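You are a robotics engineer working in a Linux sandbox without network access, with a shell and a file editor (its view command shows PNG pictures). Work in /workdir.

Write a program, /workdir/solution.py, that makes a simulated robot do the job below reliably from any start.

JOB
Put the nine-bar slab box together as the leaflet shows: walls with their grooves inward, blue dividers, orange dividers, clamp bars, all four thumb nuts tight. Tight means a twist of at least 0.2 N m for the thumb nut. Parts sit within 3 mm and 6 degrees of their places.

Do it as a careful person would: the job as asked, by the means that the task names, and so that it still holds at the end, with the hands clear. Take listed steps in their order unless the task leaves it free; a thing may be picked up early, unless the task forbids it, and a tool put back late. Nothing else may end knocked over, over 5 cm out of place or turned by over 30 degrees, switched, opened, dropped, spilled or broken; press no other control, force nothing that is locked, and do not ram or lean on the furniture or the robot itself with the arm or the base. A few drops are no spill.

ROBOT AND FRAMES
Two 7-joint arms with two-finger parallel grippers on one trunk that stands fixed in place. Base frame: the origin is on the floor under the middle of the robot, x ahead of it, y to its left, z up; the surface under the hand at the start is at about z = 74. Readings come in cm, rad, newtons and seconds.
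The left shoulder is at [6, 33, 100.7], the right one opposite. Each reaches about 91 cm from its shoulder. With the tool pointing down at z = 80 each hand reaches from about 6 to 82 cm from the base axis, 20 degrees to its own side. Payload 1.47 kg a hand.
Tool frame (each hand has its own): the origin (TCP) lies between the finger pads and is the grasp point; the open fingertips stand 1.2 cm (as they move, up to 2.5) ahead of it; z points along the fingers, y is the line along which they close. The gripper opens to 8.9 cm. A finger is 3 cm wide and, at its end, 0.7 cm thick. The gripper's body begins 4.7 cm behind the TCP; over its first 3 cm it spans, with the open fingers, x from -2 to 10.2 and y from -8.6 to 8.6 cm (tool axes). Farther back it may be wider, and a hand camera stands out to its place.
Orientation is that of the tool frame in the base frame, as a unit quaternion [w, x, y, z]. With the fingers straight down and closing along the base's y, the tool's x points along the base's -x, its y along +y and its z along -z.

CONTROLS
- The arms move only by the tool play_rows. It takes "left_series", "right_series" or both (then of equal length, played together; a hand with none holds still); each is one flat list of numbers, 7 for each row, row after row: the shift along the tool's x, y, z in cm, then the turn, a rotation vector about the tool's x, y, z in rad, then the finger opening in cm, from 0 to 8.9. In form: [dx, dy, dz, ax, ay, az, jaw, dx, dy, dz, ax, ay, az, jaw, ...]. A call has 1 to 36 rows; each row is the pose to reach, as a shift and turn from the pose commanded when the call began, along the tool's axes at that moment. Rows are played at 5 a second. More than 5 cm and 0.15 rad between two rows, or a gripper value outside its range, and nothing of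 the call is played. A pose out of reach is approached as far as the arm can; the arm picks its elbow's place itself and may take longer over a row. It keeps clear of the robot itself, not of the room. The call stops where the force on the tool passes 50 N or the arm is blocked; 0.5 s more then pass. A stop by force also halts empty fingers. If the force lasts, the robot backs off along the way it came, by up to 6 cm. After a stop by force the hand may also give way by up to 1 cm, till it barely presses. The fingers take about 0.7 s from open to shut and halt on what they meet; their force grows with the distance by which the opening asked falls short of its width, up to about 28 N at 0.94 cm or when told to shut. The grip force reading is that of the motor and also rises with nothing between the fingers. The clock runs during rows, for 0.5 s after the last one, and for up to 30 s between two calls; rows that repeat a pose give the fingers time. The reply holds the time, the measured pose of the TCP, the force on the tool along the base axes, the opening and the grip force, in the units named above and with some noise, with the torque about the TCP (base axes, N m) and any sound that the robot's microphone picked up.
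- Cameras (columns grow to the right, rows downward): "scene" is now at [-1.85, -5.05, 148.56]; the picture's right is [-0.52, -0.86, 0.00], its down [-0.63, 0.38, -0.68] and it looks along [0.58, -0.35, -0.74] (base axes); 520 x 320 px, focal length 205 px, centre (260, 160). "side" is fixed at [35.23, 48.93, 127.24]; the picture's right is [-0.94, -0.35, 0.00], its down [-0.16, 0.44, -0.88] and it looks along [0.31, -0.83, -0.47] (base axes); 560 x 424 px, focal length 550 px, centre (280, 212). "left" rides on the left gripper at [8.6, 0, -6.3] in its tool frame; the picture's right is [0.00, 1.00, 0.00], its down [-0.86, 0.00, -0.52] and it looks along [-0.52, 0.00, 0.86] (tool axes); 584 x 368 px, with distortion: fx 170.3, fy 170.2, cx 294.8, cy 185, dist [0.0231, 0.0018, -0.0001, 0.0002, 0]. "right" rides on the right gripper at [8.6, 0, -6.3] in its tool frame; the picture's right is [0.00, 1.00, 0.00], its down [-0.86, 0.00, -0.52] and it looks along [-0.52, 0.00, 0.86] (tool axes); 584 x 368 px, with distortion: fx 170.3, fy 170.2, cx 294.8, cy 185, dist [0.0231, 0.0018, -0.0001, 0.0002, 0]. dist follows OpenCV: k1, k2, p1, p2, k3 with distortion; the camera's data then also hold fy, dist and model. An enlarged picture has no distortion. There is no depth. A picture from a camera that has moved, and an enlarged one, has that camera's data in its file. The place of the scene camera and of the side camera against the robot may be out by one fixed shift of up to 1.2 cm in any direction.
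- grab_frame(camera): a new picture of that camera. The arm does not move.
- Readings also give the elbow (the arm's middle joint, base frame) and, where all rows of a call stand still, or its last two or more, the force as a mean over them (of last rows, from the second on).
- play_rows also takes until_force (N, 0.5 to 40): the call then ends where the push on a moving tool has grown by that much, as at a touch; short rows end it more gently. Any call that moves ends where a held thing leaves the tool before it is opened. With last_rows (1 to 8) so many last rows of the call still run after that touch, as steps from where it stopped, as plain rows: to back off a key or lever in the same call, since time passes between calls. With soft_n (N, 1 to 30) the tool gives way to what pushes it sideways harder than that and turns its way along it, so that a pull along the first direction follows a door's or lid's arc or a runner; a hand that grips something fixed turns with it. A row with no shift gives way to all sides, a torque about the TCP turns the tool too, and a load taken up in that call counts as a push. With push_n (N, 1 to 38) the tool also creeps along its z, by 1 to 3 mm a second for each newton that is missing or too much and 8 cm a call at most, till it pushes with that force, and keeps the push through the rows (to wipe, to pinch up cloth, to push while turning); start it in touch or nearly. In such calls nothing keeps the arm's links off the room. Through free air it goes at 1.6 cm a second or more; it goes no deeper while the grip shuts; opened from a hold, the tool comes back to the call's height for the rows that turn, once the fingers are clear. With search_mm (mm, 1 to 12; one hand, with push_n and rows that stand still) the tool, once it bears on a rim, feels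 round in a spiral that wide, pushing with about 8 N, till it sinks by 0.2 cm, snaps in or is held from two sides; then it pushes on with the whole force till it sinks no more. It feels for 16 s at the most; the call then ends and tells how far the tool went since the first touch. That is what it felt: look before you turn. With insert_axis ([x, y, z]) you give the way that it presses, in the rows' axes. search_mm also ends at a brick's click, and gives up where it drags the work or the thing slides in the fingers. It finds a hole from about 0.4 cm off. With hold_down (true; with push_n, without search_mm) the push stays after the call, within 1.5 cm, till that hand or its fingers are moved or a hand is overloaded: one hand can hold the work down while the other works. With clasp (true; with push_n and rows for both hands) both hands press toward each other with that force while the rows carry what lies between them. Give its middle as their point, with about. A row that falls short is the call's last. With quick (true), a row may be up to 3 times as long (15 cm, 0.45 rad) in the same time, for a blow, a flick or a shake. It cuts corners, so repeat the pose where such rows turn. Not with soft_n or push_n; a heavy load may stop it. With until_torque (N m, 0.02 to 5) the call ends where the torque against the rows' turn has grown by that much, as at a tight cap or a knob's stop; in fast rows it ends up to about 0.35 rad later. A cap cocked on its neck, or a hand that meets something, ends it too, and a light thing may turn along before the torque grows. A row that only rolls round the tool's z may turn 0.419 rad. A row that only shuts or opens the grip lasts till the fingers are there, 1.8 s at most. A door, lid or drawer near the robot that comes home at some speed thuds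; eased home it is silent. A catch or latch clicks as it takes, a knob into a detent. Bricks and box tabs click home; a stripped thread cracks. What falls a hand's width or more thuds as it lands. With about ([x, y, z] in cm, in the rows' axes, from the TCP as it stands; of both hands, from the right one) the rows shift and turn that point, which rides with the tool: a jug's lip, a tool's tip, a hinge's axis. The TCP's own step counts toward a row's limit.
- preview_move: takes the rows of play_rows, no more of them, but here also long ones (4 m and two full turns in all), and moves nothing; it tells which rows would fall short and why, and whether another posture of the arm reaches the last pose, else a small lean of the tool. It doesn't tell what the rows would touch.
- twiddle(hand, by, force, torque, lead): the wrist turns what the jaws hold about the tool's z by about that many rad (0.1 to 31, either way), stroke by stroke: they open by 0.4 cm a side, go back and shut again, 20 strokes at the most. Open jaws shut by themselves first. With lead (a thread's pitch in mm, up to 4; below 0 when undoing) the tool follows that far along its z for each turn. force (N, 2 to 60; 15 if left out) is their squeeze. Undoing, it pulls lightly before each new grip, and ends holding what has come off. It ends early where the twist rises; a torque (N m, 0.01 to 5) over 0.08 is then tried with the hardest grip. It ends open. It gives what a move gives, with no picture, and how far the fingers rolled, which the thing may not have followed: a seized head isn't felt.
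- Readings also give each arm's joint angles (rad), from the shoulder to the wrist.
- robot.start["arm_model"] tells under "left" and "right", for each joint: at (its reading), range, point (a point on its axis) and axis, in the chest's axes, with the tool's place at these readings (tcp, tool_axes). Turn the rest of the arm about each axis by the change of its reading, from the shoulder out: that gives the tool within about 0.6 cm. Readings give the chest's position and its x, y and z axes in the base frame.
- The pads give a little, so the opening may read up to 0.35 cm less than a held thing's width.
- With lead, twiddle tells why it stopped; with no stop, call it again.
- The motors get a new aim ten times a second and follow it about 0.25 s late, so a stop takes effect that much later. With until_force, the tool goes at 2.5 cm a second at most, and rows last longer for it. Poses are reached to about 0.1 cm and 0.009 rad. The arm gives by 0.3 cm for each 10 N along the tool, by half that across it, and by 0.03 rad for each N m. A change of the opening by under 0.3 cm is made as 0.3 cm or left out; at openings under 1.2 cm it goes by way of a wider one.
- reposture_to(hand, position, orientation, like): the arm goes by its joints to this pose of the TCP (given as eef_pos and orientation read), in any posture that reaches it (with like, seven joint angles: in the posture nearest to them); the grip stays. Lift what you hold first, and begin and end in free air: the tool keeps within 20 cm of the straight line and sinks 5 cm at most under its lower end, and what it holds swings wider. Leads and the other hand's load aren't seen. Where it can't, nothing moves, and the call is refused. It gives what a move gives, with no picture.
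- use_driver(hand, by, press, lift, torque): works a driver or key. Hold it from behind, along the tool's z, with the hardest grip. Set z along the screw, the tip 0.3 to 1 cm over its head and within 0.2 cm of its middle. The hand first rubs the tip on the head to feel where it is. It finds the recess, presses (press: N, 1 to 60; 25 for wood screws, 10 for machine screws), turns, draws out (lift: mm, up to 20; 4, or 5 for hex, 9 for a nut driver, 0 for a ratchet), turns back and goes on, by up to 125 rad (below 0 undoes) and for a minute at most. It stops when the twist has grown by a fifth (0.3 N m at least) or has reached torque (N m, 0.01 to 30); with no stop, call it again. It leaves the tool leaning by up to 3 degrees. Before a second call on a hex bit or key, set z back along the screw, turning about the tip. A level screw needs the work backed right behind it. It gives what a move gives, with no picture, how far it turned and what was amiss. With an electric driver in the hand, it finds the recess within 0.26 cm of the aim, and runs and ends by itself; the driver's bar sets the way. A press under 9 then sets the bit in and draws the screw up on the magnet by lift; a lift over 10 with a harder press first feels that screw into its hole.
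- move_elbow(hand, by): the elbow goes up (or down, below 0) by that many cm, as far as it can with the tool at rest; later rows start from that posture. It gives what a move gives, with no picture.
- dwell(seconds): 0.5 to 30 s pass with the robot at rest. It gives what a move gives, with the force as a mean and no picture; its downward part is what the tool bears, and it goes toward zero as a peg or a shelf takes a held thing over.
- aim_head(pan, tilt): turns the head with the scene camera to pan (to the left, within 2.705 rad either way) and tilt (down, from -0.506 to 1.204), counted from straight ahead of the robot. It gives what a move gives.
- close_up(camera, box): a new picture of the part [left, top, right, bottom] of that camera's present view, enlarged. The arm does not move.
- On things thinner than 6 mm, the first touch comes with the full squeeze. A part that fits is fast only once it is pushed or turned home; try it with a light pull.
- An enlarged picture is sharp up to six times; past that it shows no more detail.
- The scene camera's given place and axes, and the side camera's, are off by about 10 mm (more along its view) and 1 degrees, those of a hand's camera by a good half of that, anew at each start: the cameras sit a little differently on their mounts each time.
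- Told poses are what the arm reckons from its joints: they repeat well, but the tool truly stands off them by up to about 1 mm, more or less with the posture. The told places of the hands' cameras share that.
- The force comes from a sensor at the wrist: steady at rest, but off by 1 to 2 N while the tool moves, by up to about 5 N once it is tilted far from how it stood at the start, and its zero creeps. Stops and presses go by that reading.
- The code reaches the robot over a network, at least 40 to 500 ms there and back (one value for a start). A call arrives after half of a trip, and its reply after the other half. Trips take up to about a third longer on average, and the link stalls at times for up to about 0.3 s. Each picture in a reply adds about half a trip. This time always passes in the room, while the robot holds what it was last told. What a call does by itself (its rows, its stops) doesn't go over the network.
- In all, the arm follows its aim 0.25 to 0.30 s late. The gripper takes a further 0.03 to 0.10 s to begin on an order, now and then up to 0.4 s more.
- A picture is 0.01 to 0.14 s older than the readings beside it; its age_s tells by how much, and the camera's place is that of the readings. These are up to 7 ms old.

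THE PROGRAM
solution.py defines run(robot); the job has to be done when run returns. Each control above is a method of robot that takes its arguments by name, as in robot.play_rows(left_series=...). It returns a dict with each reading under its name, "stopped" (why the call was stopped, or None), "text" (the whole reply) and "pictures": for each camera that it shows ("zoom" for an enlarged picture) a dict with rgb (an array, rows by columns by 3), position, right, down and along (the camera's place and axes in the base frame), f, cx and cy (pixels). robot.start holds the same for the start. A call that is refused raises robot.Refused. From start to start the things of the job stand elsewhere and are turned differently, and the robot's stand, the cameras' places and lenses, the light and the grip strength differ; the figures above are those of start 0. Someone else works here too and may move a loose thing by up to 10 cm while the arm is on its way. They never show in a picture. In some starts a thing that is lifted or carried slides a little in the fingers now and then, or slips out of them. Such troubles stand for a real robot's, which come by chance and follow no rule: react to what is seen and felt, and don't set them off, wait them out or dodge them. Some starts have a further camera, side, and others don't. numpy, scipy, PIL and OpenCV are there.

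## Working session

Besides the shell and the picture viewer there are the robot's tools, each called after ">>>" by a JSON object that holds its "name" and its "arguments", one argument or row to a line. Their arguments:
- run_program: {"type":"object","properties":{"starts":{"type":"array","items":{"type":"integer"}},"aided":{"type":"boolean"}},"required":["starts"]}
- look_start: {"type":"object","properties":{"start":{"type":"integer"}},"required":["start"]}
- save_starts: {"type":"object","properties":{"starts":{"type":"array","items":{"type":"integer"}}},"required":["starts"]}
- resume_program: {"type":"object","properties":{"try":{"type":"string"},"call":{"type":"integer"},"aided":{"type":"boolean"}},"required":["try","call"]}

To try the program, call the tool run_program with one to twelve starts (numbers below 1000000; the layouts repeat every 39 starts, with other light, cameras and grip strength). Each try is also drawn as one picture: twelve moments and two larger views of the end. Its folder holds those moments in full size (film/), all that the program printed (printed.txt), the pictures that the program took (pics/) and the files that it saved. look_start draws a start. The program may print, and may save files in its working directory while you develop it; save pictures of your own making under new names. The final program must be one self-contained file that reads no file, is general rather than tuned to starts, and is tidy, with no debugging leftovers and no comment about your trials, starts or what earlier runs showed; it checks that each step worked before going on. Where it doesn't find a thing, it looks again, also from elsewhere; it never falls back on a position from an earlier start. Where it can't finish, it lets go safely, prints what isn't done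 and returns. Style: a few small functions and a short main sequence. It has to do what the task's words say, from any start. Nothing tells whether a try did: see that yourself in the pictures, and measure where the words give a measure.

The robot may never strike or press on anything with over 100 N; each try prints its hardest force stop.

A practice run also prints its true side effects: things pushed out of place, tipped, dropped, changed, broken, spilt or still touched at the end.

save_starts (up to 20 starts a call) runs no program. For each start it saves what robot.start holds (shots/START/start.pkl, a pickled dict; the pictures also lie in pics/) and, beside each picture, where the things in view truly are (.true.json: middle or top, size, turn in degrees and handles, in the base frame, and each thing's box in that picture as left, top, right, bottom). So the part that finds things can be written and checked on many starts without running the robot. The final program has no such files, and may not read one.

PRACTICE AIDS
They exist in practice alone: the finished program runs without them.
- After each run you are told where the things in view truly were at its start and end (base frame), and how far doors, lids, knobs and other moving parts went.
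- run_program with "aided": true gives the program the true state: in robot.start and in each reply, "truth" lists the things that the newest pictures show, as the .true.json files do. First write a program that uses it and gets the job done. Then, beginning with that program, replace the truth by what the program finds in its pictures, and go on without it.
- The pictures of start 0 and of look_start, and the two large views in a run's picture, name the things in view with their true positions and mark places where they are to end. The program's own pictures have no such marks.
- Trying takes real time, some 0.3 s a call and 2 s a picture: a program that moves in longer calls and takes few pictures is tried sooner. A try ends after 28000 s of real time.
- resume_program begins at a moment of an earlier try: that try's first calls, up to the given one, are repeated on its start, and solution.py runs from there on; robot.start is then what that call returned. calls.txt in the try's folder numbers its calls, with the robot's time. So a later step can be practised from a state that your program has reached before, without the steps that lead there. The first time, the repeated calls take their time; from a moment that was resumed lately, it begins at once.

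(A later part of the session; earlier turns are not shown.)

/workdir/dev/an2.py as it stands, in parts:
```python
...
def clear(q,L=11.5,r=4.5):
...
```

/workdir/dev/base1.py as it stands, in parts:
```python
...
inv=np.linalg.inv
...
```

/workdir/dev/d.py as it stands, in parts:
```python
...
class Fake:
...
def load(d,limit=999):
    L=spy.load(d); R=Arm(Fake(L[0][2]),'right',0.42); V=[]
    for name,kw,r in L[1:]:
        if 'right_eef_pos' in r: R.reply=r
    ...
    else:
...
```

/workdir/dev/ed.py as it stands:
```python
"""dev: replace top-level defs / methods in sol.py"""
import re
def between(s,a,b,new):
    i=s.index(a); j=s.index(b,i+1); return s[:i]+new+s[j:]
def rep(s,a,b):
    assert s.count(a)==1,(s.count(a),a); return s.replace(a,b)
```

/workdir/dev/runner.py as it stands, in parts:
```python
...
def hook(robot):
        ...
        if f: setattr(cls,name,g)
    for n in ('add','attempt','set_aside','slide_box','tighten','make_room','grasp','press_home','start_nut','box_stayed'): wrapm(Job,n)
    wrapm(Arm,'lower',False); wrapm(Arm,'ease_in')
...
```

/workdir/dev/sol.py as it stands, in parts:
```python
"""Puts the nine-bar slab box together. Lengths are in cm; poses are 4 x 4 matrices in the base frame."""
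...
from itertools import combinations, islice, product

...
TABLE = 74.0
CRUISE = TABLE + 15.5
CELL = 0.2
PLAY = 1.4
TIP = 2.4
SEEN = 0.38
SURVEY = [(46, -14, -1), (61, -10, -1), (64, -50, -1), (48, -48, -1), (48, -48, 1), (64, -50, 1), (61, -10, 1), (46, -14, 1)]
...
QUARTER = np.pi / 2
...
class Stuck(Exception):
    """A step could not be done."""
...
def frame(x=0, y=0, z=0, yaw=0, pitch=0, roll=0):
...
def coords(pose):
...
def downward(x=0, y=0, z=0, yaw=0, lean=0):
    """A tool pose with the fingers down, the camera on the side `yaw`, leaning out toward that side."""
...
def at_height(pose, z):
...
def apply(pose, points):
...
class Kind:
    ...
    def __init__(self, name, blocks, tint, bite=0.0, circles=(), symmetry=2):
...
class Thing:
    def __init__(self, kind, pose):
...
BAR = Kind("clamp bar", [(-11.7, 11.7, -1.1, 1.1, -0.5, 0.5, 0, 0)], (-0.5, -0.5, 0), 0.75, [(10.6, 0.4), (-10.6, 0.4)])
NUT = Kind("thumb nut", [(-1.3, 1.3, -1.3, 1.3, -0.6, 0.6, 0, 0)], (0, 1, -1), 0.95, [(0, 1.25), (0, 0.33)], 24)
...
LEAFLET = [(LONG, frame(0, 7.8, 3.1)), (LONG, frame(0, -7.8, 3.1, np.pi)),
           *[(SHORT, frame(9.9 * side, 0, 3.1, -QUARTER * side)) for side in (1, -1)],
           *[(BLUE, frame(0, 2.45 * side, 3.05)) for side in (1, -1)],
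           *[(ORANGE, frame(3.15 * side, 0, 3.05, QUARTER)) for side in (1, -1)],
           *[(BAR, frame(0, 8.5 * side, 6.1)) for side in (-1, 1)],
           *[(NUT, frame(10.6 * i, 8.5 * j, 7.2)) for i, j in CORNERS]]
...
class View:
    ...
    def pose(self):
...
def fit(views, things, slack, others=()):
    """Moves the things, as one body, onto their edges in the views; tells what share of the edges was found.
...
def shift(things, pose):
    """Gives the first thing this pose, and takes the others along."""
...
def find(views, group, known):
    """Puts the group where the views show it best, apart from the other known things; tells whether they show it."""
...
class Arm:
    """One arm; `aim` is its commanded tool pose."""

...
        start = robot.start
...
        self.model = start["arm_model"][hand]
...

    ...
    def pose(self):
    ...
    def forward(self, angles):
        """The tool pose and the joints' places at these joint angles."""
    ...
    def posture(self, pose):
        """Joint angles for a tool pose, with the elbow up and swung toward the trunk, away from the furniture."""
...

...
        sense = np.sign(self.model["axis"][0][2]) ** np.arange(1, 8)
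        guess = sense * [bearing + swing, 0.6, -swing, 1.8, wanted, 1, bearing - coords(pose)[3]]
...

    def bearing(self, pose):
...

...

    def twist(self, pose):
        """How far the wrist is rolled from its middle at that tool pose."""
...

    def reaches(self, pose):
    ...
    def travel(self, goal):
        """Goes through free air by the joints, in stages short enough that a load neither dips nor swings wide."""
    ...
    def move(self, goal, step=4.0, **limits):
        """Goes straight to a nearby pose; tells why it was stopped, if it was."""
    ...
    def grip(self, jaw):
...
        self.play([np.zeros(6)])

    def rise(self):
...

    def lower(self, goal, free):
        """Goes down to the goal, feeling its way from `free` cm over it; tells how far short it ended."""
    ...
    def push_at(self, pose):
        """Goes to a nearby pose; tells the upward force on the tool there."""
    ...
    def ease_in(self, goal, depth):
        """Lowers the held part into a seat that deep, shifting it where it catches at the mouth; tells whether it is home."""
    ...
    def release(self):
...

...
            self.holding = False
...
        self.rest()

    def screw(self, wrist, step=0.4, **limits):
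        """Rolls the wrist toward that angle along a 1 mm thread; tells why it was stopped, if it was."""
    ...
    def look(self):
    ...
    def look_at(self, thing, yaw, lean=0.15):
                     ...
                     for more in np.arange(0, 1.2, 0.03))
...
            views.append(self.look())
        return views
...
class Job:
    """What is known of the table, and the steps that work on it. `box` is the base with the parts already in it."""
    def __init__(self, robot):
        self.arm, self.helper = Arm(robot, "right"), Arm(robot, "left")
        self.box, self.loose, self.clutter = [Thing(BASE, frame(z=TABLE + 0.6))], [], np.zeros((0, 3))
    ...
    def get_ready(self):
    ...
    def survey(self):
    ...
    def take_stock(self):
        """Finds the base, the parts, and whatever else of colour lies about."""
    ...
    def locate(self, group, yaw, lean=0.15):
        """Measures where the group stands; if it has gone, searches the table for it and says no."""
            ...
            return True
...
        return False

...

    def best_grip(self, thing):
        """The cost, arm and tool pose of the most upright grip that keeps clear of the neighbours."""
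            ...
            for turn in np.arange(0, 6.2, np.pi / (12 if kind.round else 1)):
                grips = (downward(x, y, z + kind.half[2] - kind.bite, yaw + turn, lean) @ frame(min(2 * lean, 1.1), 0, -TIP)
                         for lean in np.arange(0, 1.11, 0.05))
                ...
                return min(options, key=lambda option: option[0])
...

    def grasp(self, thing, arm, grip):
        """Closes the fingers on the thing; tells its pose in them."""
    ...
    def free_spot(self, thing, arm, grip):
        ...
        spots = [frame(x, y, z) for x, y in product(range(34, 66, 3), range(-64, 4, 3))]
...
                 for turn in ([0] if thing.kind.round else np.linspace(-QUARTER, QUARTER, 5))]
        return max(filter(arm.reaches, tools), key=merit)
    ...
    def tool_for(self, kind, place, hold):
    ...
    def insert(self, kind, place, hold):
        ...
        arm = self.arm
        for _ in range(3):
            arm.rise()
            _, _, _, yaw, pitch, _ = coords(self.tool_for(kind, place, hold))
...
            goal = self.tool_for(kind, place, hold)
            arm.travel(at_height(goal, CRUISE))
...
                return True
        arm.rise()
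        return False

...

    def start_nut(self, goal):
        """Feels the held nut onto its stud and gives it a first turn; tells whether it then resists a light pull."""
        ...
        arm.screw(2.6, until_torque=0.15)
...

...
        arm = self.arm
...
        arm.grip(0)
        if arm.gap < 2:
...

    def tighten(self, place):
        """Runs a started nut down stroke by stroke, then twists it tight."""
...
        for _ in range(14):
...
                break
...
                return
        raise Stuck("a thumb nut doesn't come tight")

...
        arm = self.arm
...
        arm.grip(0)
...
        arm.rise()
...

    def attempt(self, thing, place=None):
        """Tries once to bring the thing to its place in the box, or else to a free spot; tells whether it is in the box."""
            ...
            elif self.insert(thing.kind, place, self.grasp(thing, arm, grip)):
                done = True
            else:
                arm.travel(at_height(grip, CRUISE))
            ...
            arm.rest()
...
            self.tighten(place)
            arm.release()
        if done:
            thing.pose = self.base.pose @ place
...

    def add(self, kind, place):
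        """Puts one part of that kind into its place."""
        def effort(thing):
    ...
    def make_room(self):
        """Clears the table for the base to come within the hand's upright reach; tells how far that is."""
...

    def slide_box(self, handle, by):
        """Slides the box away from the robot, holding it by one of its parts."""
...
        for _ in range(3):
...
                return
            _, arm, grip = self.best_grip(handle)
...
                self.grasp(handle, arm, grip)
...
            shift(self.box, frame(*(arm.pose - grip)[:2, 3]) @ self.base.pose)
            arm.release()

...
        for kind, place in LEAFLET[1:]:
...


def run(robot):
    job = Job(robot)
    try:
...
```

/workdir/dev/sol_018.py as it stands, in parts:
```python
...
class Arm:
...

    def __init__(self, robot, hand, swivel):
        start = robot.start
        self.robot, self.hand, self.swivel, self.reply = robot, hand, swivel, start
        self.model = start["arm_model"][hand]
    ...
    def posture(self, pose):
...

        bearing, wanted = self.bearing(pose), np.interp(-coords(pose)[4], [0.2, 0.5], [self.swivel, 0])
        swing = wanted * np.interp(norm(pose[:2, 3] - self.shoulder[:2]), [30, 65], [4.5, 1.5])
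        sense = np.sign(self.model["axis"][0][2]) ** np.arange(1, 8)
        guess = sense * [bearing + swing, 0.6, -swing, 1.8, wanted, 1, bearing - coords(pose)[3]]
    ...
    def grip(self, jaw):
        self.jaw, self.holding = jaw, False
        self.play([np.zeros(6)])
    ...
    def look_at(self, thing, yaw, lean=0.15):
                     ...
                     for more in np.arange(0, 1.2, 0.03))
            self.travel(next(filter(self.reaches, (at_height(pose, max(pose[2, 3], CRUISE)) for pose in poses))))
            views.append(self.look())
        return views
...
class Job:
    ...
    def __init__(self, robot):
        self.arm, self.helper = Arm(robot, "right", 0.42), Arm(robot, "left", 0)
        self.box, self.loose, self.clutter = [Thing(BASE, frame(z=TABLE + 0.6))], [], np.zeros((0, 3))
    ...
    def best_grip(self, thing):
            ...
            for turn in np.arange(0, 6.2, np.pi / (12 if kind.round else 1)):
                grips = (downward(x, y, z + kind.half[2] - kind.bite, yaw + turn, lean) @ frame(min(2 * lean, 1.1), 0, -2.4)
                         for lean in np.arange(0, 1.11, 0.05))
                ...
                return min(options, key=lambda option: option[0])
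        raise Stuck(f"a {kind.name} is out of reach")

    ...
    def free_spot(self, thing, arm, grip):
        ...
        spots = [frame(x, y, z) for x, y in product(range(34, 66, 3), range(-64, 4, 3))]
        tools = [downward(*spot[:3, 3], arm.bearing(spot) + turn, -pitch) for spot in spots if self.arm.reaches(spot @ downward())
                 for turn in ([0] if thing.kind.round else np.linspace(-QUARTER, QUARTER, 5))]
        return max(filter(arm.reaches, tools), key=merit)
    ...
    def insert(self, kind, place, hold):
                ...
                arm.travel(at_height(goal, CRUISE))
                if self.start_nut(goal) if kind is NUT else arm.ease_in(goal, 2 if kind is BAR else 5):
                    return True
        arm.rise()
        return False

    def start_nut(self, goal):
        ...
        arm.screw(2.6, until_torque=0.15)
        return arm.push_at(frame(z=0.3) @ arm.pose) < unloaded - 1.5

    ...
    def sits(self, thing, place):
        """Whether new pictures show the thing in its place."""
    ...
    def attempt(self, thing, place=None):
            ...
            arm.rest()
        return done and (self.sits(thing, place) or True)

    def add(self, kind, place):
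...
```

```bash
cd /workdir/dev; cp sol.py sol_018.py; python - <<'E'
from ed import *
s=open('sol.py').read()
s=rep(s,'''from itertools import''','''from contextlib import suppress
from itertools import''')
s=rep(s,'''PLAY = 1.4
''','''PLAY = 1.4
TIP = 2.4
''')
s=rep(s,'''        bearing, wanted = self.bearing(pose), np.interp(-coords(pose)[4], [0.2, 0.5], [self.swivel, 0])
        swing = wanted * np.interp(norm(pose[:2, 3] - self.shoulder[:2]), [30, 65], [4.5, 1.5])
''','''        bearing, tuck = self.bearing(pose), np.interp(-coords(pose)[4], [0.2, 0.5], [self.hand == "right", 0])
        wanted, swing = (tuck * np.interp(self.radius(pose), [36, 48, 65], row) for row in ([0.7, 0.42, 0.42], [2.1, 1.3, 0.65]))
''')
s=rep(s,'''    def twist(self, pose):''','''    def radius(self, pose):
        return norm((pose[:3, 3] - self.shoulder)[:2])

    def twist(self, pose):''')
s=rep(s,'def __init__(self, robot, hand, swivel):','def __init__(self, robot, hand):')
s=rep(s,'self.robot, self.hand, self.swivel, self.reply = robot, hand, swivel, start','self.robot, self.hand, self.reply = robot, hand, start')
s=rep(s,'Arm(robot, "right", 0.42), Arm(robot, "left", 0)','Arm(robot, "right"), Arm(robot, "left")')
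s=rep(s,'''        self.move(at_height(self.aim, max(self.aim[2, 3], CRUISE)), 2)
''','''        if self.move(at_height(self.aim, max(self.aim[2, 3], CRUISE)), 2):
            raise Stuck("the hand can't be raised")
''')
s=rep(s,'''    def screw(self,''','''    def withdraw(self):
        """Sets down whatever the hand still holds, and takes the hand clear of the table."""
        if self.holding:
            self.holding = False
            self.move(at_height(self.aim, TABLE + TIP), 0.5, until_force=4)
        self.release()
        self.rest()

    def screw(self,''')
s=rep(s,'''            self.travel(next(filter(self.reaches, (at_height(pose, max(pose[2, 3], CRUISE)) for pose in poses))))
''','''            self.travel(next(filter(self.reaches, (at_height(pose, max(pose[2, 3], CRUISE)) for pose in poses)), self.aim))
''')
s=rep(s,'frame(min(2 * lean, 1.1), 0, -2.4)','frame(min(2 * lean, 1.1), 0, -TIP)')
s=rep(s,'''        find(self.survey(), group, self.things)
        return False
''','''        if not find(self.survey(), group, self.things):
            self.loose = [thing for thing in self.loose if thing not in group]
        return False
''')
s=rep(s,'''        tools = [downward(*spot[:3, 3], arm.bearing(spot) + turn, -pitch) for spot in spots if self.arm.reaches(spot @ downward())
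''','''        tools = [downward(*spot[:3, 3], arm.bearing(spot) + turn, -pitch) for spot in spots if 31 < self.arm.radius(spot) < 66
''')
s=rep(s,'''                if self.start_nut(goal) if kind is NUT else arm.ease_in(goal, 2 if kind is BAR else 5):
                    return True
        arm.rise()
        return False
''','''                if self.start_nut(goal) if kind is NUT else arm.ease_in(goal, 2 if kind is BAR else 5) and self.box_stayed():
                    return True
        arm.rise()
        return False

    def box_stayed(self):
        return fit([self.arm.look()], self.box, (0.15, 0.15, 0, 0.01, 0, 0), self.things) > SEEN
''')
s=between(s,'''        return arm.push_at(frame(z=0.3) @ arm.pose)''','''    def attempt(''','''        started = arm.aim
        return any(arm.push_at(frame(z=lift) @ started) < unloaded - 2.5 for lift in np.arange(0.2, 1.5, 0.2))

    def regrip(self, seat, wrist):
        """Takes a new hold of a nut on its stud, with the wrist rolled to that angle."""
        arm = self.arm
        arm.grip(2 * NUT.half[1] + PLAY)
        arm.screw(wrist)
        arm.move(downward(*seat[:3, 3], coords(arm.aim)[3]))
        arm.grip(0)
        if arm.gap < 2:
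            raise Stuck("a thumb nut came off its stud")

    def tighten(self, place):
        """Runs a started nut down stroke by stroke, then twists it tight."""
        arm, hold = self.arm, inv(downward(z=TIP - 0.3))
        self.locate_box(coords(arm.aim)[3])
        seat = self.tool_for(NUT, place, hold)
        arm.travel(at_height(seat, CRUISE))
        arm.lower(seat, 3)
        for _ in range(14):
            self.regrip(seat, -2.6)
            if arm.screw(2.6, until_torque=0.15):
                break
        for torque in (0.3, 0.3, 0.27, 0.25, 0.23, 0.23, 0.22, 0.22):
            self.regrip(seat, 0)
            if arm.screw(2.6, 0.03, until_torque=torque):
                return
        raise Stuck("a thumb nut doesn't come tight")

    def press_home(self, thing):
        """Presses on the part with a fingertip; tells whether its top is at the right height."""
        arm = self.arm
        below = downward(*apply(thing.pose, (0, 0.35, thing.kind.half[2] + TIP - 0.8)), coords(arm.aim)[3])
        arm.travel(at_height(below, CRUISE))
        arm.grip(0)
        proud = arm.lower(below, 6) - 0.8
        arm.rise()
        thing.pose = frame(z=proud) @ thing.pose
        return abs(proud) < 0.35

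''')
s=rep(s,'''                thing.pose = self.base.pose @ place
                if thing.kind is NUT:
                    self.tighten(thing)
                done = True
''','''                done = True
''')
s=rep(s,'''        return done and (self.sits(thing, place) or True)
''','''        if done and thing.kind is NUT:
            self.tighten(place)
            arm.release()
        if done:
            thing.pose = self.base.pose @ place
        return done and (self.press_home(thing) or True)
''')
s=rep(s,'''        for _ in range(3):
            arm.rise()
            _, _, _, yaw, pitch, _ = coords(self.tool_for(kind, place, hold))
            if self.locate(self.box, yaw, -pitch):
                goal = self.tool_for(kind, place, hold)
                arm.travel(at_height(goal, CRUISE))
                if self.start_nut(goal) if kind is NUT else arm.ease_in(goal, 2 if kind is BAR else 5) and self.box_stayed():
                    return True
''','''        for _ in range(3):
            arm.rise()
            _, _, _, yaw, pitch, _ = coords(self.tool_for(kind, place, hold))
            self.locate_box(yaw, -pitch)
            goal = self.tool_for(kind, place, hold)
            arm.travel(at_height(goal, CRUISE))
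            if self.start_nut(goal) if kind is NUT else arm.ease_in(goal, 2 if kind is BAR else 5) and self.box_stayed():
                return True
''')
s=rep(s,'''    def best_grip(''','''    def locate_box(self, yaw, lean=0.15):
        if not any(self.locate(self.box, yaw, lean) for _ in range(3)):
            raise Stuck("the box can't be made out")

    def best_grip(''')
s=rep(s,'self.locate_box(coords(arm.aim)[3])','self.locate_box(0)')
s=s[:s.index('    def slide_box(')]+'''    def slide_box(self, handle, by):
        """Slides the box away from the robot, holding it by one of its parts."""
        goal = self.base.pose[0, 3] + by
        for _ in range(3):
            self.locate_box(QUARTER)
            rest = goal - self.base.pose[0, 3]
            if abs(rest) < 1:
                return
            _, arm, grip = self.best_grip(handle)
            with suppress(Dropped):
                self.grasp(handle, arm, grip)
                arm.move(frame(rest) @ arm.aim, 0.5, until_force=30)
            shift(self.box, frame(*(arm.pose - grip)[:2, 3]) @ self.base.pose)
            arm.release()

    def assemble(self):
        self.get_ready()
        self.take_stock()
        pull = self.make_room()
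        self.add(*LEAFLET[0])
        self.slide_box(self.box[1], -pull)
        for kind, place in LEAFLET[1:]:
            self.add(kind, place)
        self.slide_box(self.box[10], pull)


def run(robot):
    job = Job(robot)
    try:
        job.assemble()
    except (Stuck, robot.Refused) as trouble:
        print(f"Stopped: {trouble}. Not fitted:", ", ".join(kind.name for kind, _ in LEAFLET[len(job.box) - 1:]) or "nothing")
    for arm in (job.helper, job.arm):
        with suppress(Stuck, robot.Refused):
            arm.withdraw()
'''
s=rep(s,'''        self.jaw, self.holding = jaw, False''','''        self.jaw, self.holding = min(jaw, 8.9), False''')
s=rep(s,'raise Stuck(f"a {kind.name} is out of reach")','raise Stuck(f"the {kind.name} is out of reach")')
open('sol.py','w').write(s)
r=open('runner.py').read()
r=rep(r,"'sits','start_nut'","'press_home','start_nut','box_stayed'")
open('runner.py','w').write(r)
E
python - <<'E'
from d import *
from an2 import clear,swivel
st=pickle.load(open('/workdir/shots/4/start.pkl','rb'))
A=Arm(Fake(st),'right'); bad=0;n=0
for x in range(26,80,4):
  for y in range(-72,16,6):
    for z,lean in ((89.5,0),(93,0.15),(104,0),(89.5,0.3)):
      for dy in (-2,0,2):
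        p=downward(x,y,z,0); p=downward(x,y,z,A.bearing(p)+dy,lean)
        if not A.reaches(p): continue
        q=A.posture(p); n+=1
        if abs(q).max()>3.03 or q[1]<0 or q[3]<0 or q[2]>0 or norm((A.forward(q)[0]-p)[:3,3])>.1 or clear(q)[0]<3:
            bad+=1
            if A.radius(p)>30-20*(lean==0): print(x,y,z,lean,dy,'r=%.0f'%A.radius(p),q,'%.0f'%clear(q)[0])
print(bad,n)
E
```

```text
26 -18 89.5 0 -2 r=25 [ 3.06  0.93 -2.43  2.83  0.6   1.18  1.49] 8
26 -18 89.5 0 0 r=25 [ 3.06  0.93 -2.43  2.83  0.6   1.18 -0.51] 8
26 -18 89.5 0 2 r=25 [ 3.06  0.93 -2.43  2.83  0.6   1.18 -2.51] 8
26 -18 104 0 -2 r=25 [ 3.07  0.93 -2.69  2.47  0.36  1.56  1.56] 5
26 -18 104 0 0 r=25 [ 3.07  0.93 -2.69  2.47  0.36  1.56 -0.44] 5
26 -18 104 0 2 r=25 [ 3.07  0.94 -2.69  2.47  0.36  1.56 -2.44] 5
26 -12 89.5 0 -2 r=29 [ 3.05  0.82 -2.28  2.71  0.66  1.13  1.45] 10
26 -12 89.5 0 0 r=29 [ 3.05  0.82 -2.28  2.71  0.66  1.13 -0.55] 10
26 -12 89.5 0 2 r=29 [ 3.05  0.82 -2.28  2.71  0.66  1.13 -2.55] 10
26 -12 104 0 -2 r=29 [ 3.11  0.83 -2.56  2.38  0.42  1.51  1.54] 6
26 -12 104 0 0 r=29 [ 3.11  0.83 -2.56  2.38  0.42  1.51 -0.46] 6
26 -12 104 0 2 r=29 [ 3.11  0.83 -2.56  2.38  0.42  1.51 -2.46] 6
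26 -6 93 0.15 0 r=34 [-3.13  0.81 -2.3   2.64  0.71  1.06 -0.56] 8
26 -6 104 0 -2 r=34 [ 3.06  0.73 -2.4   2.26  0.47  1.47  1.53] 8
26 -6 104 0 0 r=34 [ 3.06  0.73 -2.4   2.26  0.47  1.47 -0.47] 8
26 -6 104 0 2 r=34 [ 3.06  0.73 -2.4   2.26  0.47  1.47 -2.47] 8
26 -6 89.5 0.3 -2 r=34 [ 3.11  0.49 -2.07  2.49  0.18  1.04  1.92] 11
26 0 93 0.15 0 r=39 [ 3.06  0.67 -2.13  2.49  0.7   1.   -0.54] 11
26 6 89.5 0.3 0 r=44 [-3.14  0.36 -2.03  2.52  0.62  0.56 -0.45] 12
30 -72 89.5 0.3 2 r=46 [-0.11  0.33 -1.11  2.03  0.58  1.22 -2.48] 2
30 0 89.5 0.3 0 r=41 [-3.12  0.45 -2.18  2.62  0.68  0.58 -0.49] 10
34 -72 89.5 0.3 -2 r=48 [-0.01  0.34 -0.9   1.97  0.    1.09  2.04] 3
34 -72 89.5 0.3 2 r=48 [-0.25  0.34 -0.89  1.94  0.55  1.22 -2.45] 1
34 -18 89.5 0.3 0 r=32 [ 3.12  0.76 -2.54  2.9   0.66  0.69 -0.46] 6
34 -12 89.5 0.3 0 r=35 [ 3.11  0.65 -2.4   2.8   0.72  0.65 -0.51] 7
34 -6 89.5 0.3 0 r=39 [ 3.07  0.51 -2.26  2.68  0.7   0.6  -0.51] 9
38 -72 89.5 0.3 2 r=50 [-0.33  0.4  -0.75  1.84  0.54  1.24 -2.43] 1
42 -72 89.5 0.3 2 r=53 [-0.4   0.46 -0.64  1.72  0.54  1.27 -2.4 ] 2
42 -66 89.5 0.3 2 r=49 [-0.1   0.36 -0.84  1.91  0.54  1.23 -2.44] 3
50 2027
```

```bash
cd /workdir; printf "import sys; sys.path.insert(0,'/workdir/dev')\nfrom runner import run\n" > solution.py; cp solution.py dev/stub.py; sed -i "s/,'right',0.42)/,'right')/" dev/d.py; cd dev; python -c "import runner"; nproc; df -h /workdir | tail -1; du -sh ../runs
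```

```text
2
/dev/vda        252G  2.5G   79G   4% /
964M	../runs
```

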